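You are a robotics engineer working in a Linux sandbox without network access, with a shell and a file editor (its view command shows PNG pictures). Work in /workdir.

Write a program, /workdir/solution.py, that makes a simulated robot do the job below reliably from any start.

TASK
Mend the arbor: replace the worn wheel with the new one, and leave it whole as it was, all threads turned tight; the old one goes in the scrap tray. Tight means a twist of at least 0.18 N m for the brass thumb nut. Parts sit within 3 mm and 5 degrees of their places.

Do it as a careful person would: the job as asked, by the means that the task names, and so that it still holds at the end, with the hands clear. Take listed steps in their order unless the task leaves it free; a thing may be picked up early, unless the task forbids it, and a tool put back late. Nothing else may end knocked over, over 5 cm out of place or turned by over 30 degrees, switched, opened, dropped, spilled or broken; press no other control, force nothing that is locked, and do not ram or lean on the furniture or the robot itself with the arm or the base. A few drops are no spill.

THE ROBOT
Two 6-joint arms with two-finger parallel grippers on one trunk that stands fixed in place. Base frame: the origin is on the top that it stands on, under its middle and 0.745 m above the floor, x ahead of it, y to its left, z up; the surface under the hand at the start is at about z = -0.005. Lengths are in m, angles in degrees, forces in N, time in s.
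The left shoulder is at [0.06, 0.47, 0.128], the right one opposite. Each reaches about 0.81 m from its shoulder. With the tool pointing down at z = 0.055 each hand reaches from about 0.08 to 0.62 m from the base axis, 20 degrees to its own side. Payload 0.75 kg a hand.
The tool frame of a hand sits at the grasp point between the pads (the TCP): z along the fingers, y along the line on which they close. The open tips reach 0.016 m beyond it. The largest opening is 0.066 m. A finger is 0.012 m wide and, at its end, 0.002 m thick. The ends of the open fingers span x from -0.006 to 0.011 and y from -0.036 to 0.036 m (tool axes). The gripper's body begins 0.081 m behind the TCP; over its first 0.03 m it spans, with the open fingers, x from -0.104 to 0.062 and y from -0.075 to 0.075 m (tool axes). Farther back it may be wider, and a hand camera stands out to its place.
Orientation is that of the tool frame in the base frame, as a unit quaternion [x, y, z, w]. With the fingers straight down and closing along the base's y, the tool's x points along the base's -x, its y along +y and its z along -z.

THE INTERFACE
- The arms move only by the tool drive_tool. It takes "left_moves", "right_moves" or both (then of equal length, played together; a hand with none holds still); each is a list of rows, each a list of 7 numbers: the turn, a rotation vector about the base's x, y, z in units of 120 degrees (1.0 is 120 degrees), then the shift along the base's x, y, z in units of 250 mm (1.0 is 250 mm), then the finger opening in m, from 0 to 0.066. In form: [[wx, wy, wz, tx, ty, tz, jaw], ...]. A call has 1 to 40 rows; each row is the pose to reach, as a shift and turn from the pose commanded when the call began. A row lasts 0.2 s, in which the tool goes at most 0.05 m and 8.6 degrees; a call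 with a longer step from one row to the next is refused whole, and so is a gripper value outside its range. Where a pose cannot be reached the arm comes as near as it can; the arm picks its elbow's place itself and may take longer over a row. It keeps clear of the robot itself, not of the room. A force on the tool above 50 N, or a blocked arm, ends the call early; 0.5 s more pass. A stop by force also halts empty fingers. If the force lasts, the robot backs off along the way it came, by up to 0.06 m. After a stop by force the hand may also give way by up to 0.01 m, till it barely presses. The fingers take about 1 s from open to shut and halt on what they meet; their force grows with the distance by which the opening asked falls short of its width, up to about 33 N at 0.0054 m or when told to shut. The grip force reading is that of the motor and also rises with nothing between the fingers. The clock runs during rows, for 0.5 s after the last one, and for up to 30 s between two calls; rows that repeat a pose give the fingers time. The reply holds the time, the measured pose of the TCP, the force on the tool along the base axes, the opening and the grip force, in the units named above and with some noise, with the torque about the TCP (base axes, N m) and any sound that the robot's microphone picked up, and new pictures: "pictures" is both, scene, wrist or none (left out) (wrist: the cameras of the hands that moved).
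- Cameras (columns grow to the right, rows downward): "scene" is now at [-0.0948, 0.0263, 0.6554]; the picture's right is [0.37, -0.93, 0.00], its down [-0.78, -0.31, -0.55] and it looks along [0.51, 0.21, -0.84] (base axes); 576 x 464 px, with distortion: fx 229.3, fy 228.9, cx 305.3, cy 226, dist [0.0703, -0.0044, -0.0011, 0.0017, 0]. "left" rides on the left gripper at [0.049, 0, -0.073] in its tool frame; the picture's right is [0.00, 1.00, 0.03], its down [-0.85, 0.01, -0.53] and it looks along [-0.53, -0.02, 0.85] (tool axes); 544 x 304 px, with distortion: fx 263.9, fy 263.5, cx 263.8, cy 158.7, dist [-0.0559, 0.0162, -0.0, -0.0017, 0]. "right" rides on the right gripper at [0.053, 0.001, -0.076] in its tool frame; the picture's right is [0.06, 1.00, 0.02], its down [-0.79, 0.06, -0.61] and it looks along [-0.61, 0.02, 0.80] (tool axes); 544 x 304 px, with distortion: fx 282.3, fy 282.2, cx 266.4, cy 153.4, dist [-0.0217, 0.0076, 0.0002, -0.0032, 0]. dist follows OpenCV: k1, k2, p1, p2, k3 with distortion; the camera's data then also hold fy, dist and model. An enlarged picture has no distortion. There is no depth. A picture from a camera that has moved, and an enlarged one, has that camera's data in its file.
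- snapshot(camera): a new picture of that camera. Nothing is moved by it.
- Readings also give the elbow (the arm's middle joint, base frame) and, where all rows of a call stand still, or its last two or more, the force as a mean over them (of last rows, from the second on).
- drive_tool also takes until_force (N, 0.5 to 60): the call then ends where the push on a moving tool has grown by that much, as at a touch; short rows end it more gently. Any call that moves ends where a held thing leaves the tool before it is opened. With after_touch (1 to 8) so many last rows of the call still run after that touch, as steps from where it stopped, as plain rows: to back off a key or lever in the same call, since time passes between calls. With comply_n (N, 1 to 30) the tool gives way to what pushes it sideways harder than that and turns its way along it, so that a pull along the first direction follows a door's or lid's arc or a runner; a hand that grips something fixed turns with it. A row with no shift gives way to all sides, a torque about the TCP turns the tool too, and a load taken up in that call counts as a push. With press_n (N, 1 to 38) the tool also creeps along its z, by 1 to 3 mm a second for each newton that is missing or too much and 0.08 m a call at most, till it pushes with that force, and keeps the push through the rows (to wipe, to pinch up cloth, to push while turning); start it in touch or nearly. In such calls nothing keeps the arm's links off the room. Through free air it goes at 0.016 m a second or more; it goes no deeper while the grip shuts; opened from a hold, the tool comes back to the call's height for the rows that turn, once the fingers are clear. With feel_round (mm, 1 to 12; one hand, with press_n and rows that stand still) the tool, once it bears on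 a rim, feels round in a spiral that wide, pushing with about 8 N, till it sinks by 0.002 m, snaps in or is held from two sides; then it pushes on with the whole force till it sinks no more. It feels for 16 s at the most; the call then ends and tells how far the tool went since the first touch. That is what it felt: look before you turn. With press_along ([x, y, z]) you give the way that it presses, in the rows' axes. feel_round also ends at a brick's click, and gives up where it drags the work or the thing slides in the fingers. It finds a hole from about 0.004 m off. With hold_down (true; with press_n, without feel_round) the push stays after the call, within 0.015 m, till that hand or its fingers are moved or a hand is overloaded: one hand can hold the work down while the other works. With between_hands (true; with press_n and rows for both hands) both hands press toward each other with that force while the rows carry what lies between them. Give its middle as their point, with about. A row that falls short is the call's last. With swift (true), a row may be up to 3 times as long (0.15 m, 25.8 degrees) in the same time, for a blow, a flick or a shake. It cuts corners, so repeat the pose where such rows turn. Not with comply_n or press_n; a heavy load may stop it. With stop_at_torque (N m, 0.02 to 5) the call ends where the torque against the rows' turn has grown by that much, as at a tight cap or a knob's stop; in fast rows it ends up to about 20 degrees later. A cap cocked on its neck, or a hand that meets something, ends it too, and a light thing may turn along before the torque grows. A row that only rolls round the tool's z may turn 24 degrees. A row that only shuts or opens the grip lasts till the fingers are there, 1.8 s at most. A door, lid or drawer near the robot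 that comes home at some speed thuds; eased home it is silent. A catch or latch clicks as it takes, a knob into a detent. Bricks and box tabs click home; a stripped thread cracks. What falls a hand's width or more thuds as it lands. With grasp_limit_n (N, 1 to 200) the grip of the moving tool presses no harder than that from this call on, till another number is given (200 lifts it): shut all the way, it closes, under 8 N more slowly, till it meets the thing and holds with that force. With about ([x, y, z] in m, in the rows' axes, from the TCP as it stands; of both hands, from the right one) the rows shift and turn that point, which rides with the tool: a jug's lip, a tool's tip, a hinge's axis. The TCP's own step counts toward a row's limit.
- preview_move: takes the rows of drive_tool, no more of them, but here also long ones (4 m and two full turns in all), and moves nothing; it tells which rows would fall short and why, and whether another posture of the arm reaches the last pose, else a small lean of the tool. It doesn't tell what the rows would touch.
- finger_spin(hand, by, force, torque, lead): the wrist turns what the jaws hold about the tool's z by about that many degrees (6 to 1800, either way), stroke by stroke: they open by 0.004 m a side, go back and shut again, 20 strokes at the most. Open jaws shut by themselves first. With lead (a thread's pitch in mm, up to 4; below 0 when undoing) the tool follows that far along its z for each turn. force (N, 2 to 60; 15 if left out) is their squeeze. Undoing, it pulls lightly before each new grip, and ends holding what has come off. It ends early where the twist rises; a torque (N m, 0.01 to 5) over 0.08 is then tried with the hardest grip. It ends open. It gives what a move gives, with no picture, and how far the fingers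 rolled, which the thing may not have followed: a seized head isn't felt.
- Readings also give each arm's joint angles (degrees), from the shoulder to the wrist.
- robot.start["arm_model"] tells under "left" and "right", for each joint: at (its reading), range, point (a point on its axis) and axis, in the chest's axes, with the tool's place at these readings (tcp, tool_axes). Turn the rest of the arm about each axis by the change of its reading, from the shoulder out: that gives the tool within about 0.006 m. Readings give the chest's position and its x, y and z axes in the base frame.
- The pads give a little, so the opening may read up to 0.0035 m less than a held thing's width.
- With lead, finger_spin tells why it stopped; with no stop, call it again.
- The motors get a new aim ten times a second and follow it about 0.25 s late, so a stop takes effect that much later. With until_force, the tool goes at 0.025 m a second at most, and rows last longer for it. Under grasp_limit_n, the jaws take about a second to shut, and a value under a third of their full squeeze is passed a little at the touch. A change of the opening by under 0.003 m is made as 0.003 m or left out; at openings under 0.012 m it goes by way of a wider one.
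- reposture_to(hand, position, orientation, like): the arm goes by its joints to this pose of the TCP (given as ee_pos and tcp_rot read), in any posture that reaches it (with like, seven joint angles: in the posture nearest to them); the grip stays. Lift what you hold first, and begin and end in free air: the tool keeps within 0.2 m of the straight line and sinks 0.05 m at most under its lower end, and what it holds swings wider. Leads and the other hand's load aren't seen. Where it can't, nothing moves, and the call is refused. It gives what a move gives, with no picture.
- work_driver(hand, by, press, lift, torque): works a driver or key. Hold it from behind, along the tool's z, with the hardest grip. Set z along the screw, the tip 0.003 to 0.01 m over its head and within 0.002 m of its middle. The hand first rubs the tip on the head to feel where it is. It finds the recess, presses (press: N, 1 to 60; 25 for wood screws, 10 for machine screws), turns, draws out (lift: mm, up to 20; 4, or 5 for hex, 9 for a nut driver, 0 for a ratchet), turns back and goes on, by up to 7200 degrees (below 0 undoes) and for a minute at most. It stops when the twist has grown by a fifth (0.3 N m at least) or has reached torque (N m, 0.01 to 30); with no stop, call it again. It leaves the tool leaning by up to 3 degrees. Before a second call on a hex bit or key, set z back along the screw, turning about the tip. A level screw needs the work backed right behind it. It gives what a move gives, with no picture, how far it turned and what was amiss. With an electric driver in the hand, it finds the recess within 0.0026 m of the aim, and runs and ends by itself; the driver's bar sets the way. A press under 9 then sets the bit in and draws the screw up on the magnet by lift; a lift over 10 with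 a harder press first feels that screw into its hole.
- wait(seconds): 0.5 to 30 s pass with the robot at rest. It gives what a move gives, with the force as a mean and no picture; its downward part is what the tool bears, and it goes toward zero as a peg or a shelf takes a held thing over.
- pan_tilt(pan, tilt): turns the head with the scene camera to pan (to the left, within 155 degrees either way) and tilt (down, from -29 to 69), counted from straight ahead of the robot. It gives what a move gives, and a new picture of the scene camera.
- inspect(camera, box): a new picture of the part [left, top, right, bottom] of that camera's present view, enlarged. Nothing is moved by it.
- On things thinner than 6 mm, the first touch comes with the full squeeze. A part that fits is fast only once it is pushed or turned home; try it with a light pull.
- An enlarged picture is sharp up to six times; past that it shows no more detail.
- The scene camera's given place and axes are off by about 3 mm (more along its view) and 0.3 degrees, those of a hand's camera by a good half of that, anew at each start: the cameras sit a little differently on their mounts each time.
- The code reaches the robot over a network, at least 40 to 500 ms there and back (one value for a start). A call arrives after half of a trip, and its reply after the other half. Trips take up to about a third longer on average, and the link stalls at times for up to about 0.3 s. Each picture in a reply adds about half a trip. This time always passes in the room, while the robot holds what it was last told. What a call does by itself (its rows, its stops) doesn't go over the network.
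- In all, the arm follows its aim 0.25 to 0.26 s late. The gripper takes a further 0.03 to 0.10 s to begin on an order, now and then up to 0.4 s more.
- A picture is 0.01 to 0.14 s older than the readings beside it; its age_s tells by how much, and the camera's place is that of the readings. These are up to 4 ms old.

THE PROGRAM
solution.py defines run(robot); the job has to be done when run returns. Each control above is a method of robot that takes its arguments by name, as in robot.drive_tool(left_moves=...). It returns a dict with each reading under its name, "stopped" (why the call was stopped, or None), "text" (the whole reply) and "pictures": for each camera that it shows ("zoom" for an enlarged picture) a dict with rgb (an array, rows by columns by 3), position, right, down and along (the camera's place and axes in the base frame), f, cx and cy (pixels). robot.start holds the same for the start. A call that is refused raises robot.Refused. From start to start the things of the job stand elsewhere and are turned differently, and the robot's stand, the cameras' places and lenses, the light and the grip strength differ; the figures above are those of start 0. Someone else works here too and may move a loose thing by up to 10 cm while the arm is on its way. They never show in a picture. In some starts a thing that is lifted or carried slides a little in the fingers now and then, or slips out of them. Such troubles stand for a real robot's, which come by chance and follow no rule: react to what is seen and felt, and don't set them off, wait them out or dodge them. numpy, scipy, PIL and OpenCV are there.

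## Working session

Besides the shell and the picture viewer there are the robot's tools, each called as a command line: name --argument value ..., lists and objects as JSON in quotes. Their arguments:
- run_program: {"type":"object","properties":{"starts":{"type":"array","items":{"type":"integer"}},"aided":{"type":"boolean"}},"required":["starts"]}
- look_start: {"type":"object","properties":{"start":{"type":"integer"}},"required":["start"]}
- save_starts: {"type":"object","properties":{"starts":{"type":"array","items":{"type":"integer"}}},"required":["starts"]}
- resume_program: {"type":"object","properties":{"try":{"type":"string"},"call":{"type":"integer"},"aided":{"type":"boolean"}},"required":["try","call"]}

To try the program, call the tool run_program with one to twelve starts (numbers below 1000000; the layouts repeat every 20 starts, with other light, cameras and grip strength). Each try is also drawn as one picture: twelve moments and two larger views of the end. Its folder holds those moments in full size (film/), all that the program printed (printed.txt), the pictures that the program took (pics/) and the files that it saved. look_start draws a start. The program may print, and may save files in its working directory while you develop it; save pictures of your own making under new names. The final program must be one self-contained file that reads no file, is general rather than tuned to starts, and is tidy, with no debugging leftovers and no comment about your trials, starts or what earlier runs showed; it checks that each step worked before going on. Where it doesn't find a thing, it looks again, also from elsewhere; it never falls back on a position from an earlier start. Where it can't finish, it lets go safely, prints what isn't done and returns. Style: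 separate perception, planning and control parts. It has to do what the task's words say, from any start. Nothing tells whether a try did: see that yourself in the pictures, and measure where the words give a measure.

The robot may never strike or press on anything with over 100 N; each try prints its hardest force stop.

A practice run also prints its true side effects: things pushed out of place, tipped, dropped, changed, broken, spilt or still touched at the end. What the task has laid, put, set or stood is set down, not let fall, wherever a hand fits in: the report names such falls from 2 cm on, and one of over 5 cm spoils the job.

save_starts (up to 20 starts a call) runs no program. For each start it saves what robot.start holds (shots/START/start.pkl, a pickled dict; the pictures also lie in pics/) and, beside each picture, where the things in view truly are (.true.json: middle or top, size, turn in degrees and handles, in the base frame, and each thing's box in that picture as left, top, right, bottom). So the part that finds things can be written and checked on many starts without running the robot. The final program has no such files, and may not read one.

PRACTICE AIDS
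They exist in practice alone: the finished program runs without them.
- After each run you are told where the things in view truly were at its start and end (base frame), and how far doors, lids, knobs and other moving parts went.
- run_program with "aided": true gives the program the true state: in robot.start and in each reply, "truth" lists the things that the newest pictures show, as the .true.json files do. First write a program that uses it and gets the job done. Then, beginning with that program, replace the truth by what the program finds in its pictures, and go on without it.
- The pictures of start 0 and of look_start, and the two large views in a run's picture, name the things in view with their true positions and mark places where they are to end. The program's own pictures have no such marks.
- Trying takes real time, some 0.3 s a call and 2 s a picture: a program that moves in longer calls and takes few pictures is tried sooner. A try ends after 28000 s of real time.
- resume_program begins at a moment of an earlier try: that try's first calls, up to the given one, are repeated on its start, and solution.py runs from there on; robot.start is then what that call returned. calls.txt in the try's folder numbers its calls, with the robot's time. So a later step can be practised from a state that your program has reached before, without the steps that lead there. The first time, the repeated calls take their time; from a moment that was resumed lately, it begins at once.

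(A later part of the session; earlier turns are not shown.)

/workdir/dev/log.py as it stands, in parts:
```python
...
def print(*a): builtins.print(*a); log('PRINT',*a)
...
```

View /tmp/o.png

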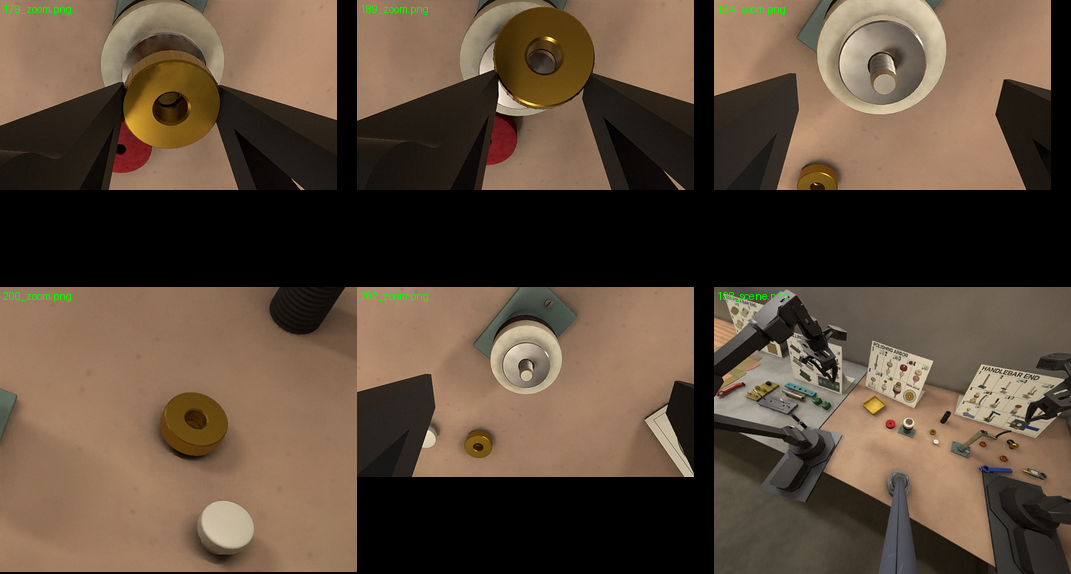

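```bash
cd /workdir && ls -la solution.py && python3 -c "import ast;ast.parse(open('solution.py').read());print('ok')" && ls runs | tail -12 && ls runs/037_start3019 && tail -30 runs/037_start3019/printed.txt
```

```text
-rw-r--r-- 1 agent agent 65905 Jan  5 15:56 solution.py
ok
036_start2017
036_start2019
037_start3010
037_start3011
037_start3012
037_start3013
037_start3014
037_start3015
037_start3016
037_start3017
037_start3018
037_start3019
calls.txt
film
film.png
pics
printed.txt
solution.py
find the things
calibrate the arm
take off the thumb nut
take off the flange
take off the felt wheel
put the worn wheel in the scrap tray
fit the new wheel
fit the felt wheel
fit the flange
fit the thumb nut
tighten the thumb nut
  with a twist of 0.52 N m
take the hand clear
The arbor is mended.
```

View /workdir/runs/037_start3019/film.png

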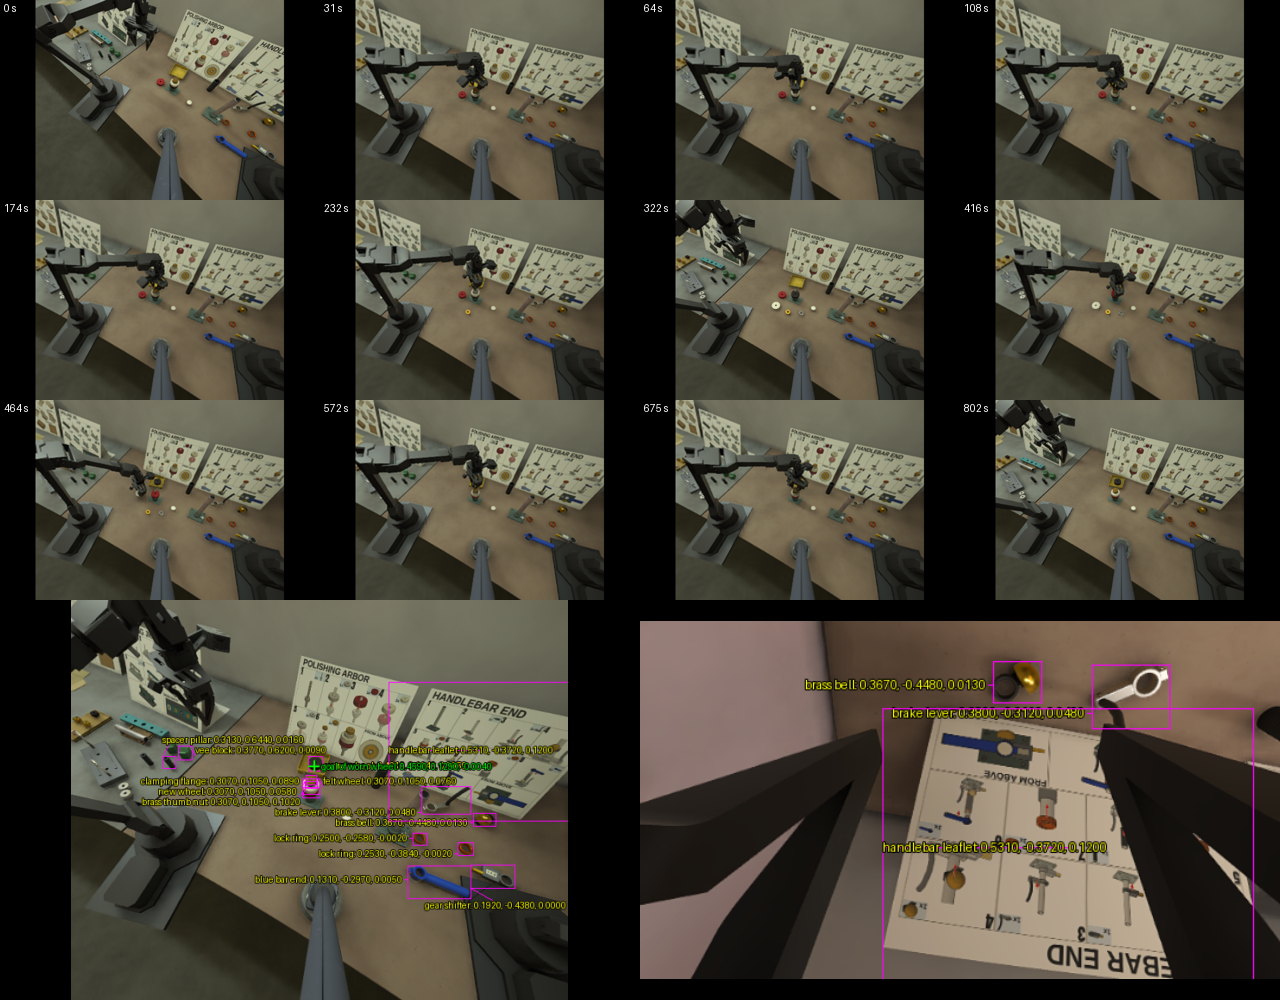

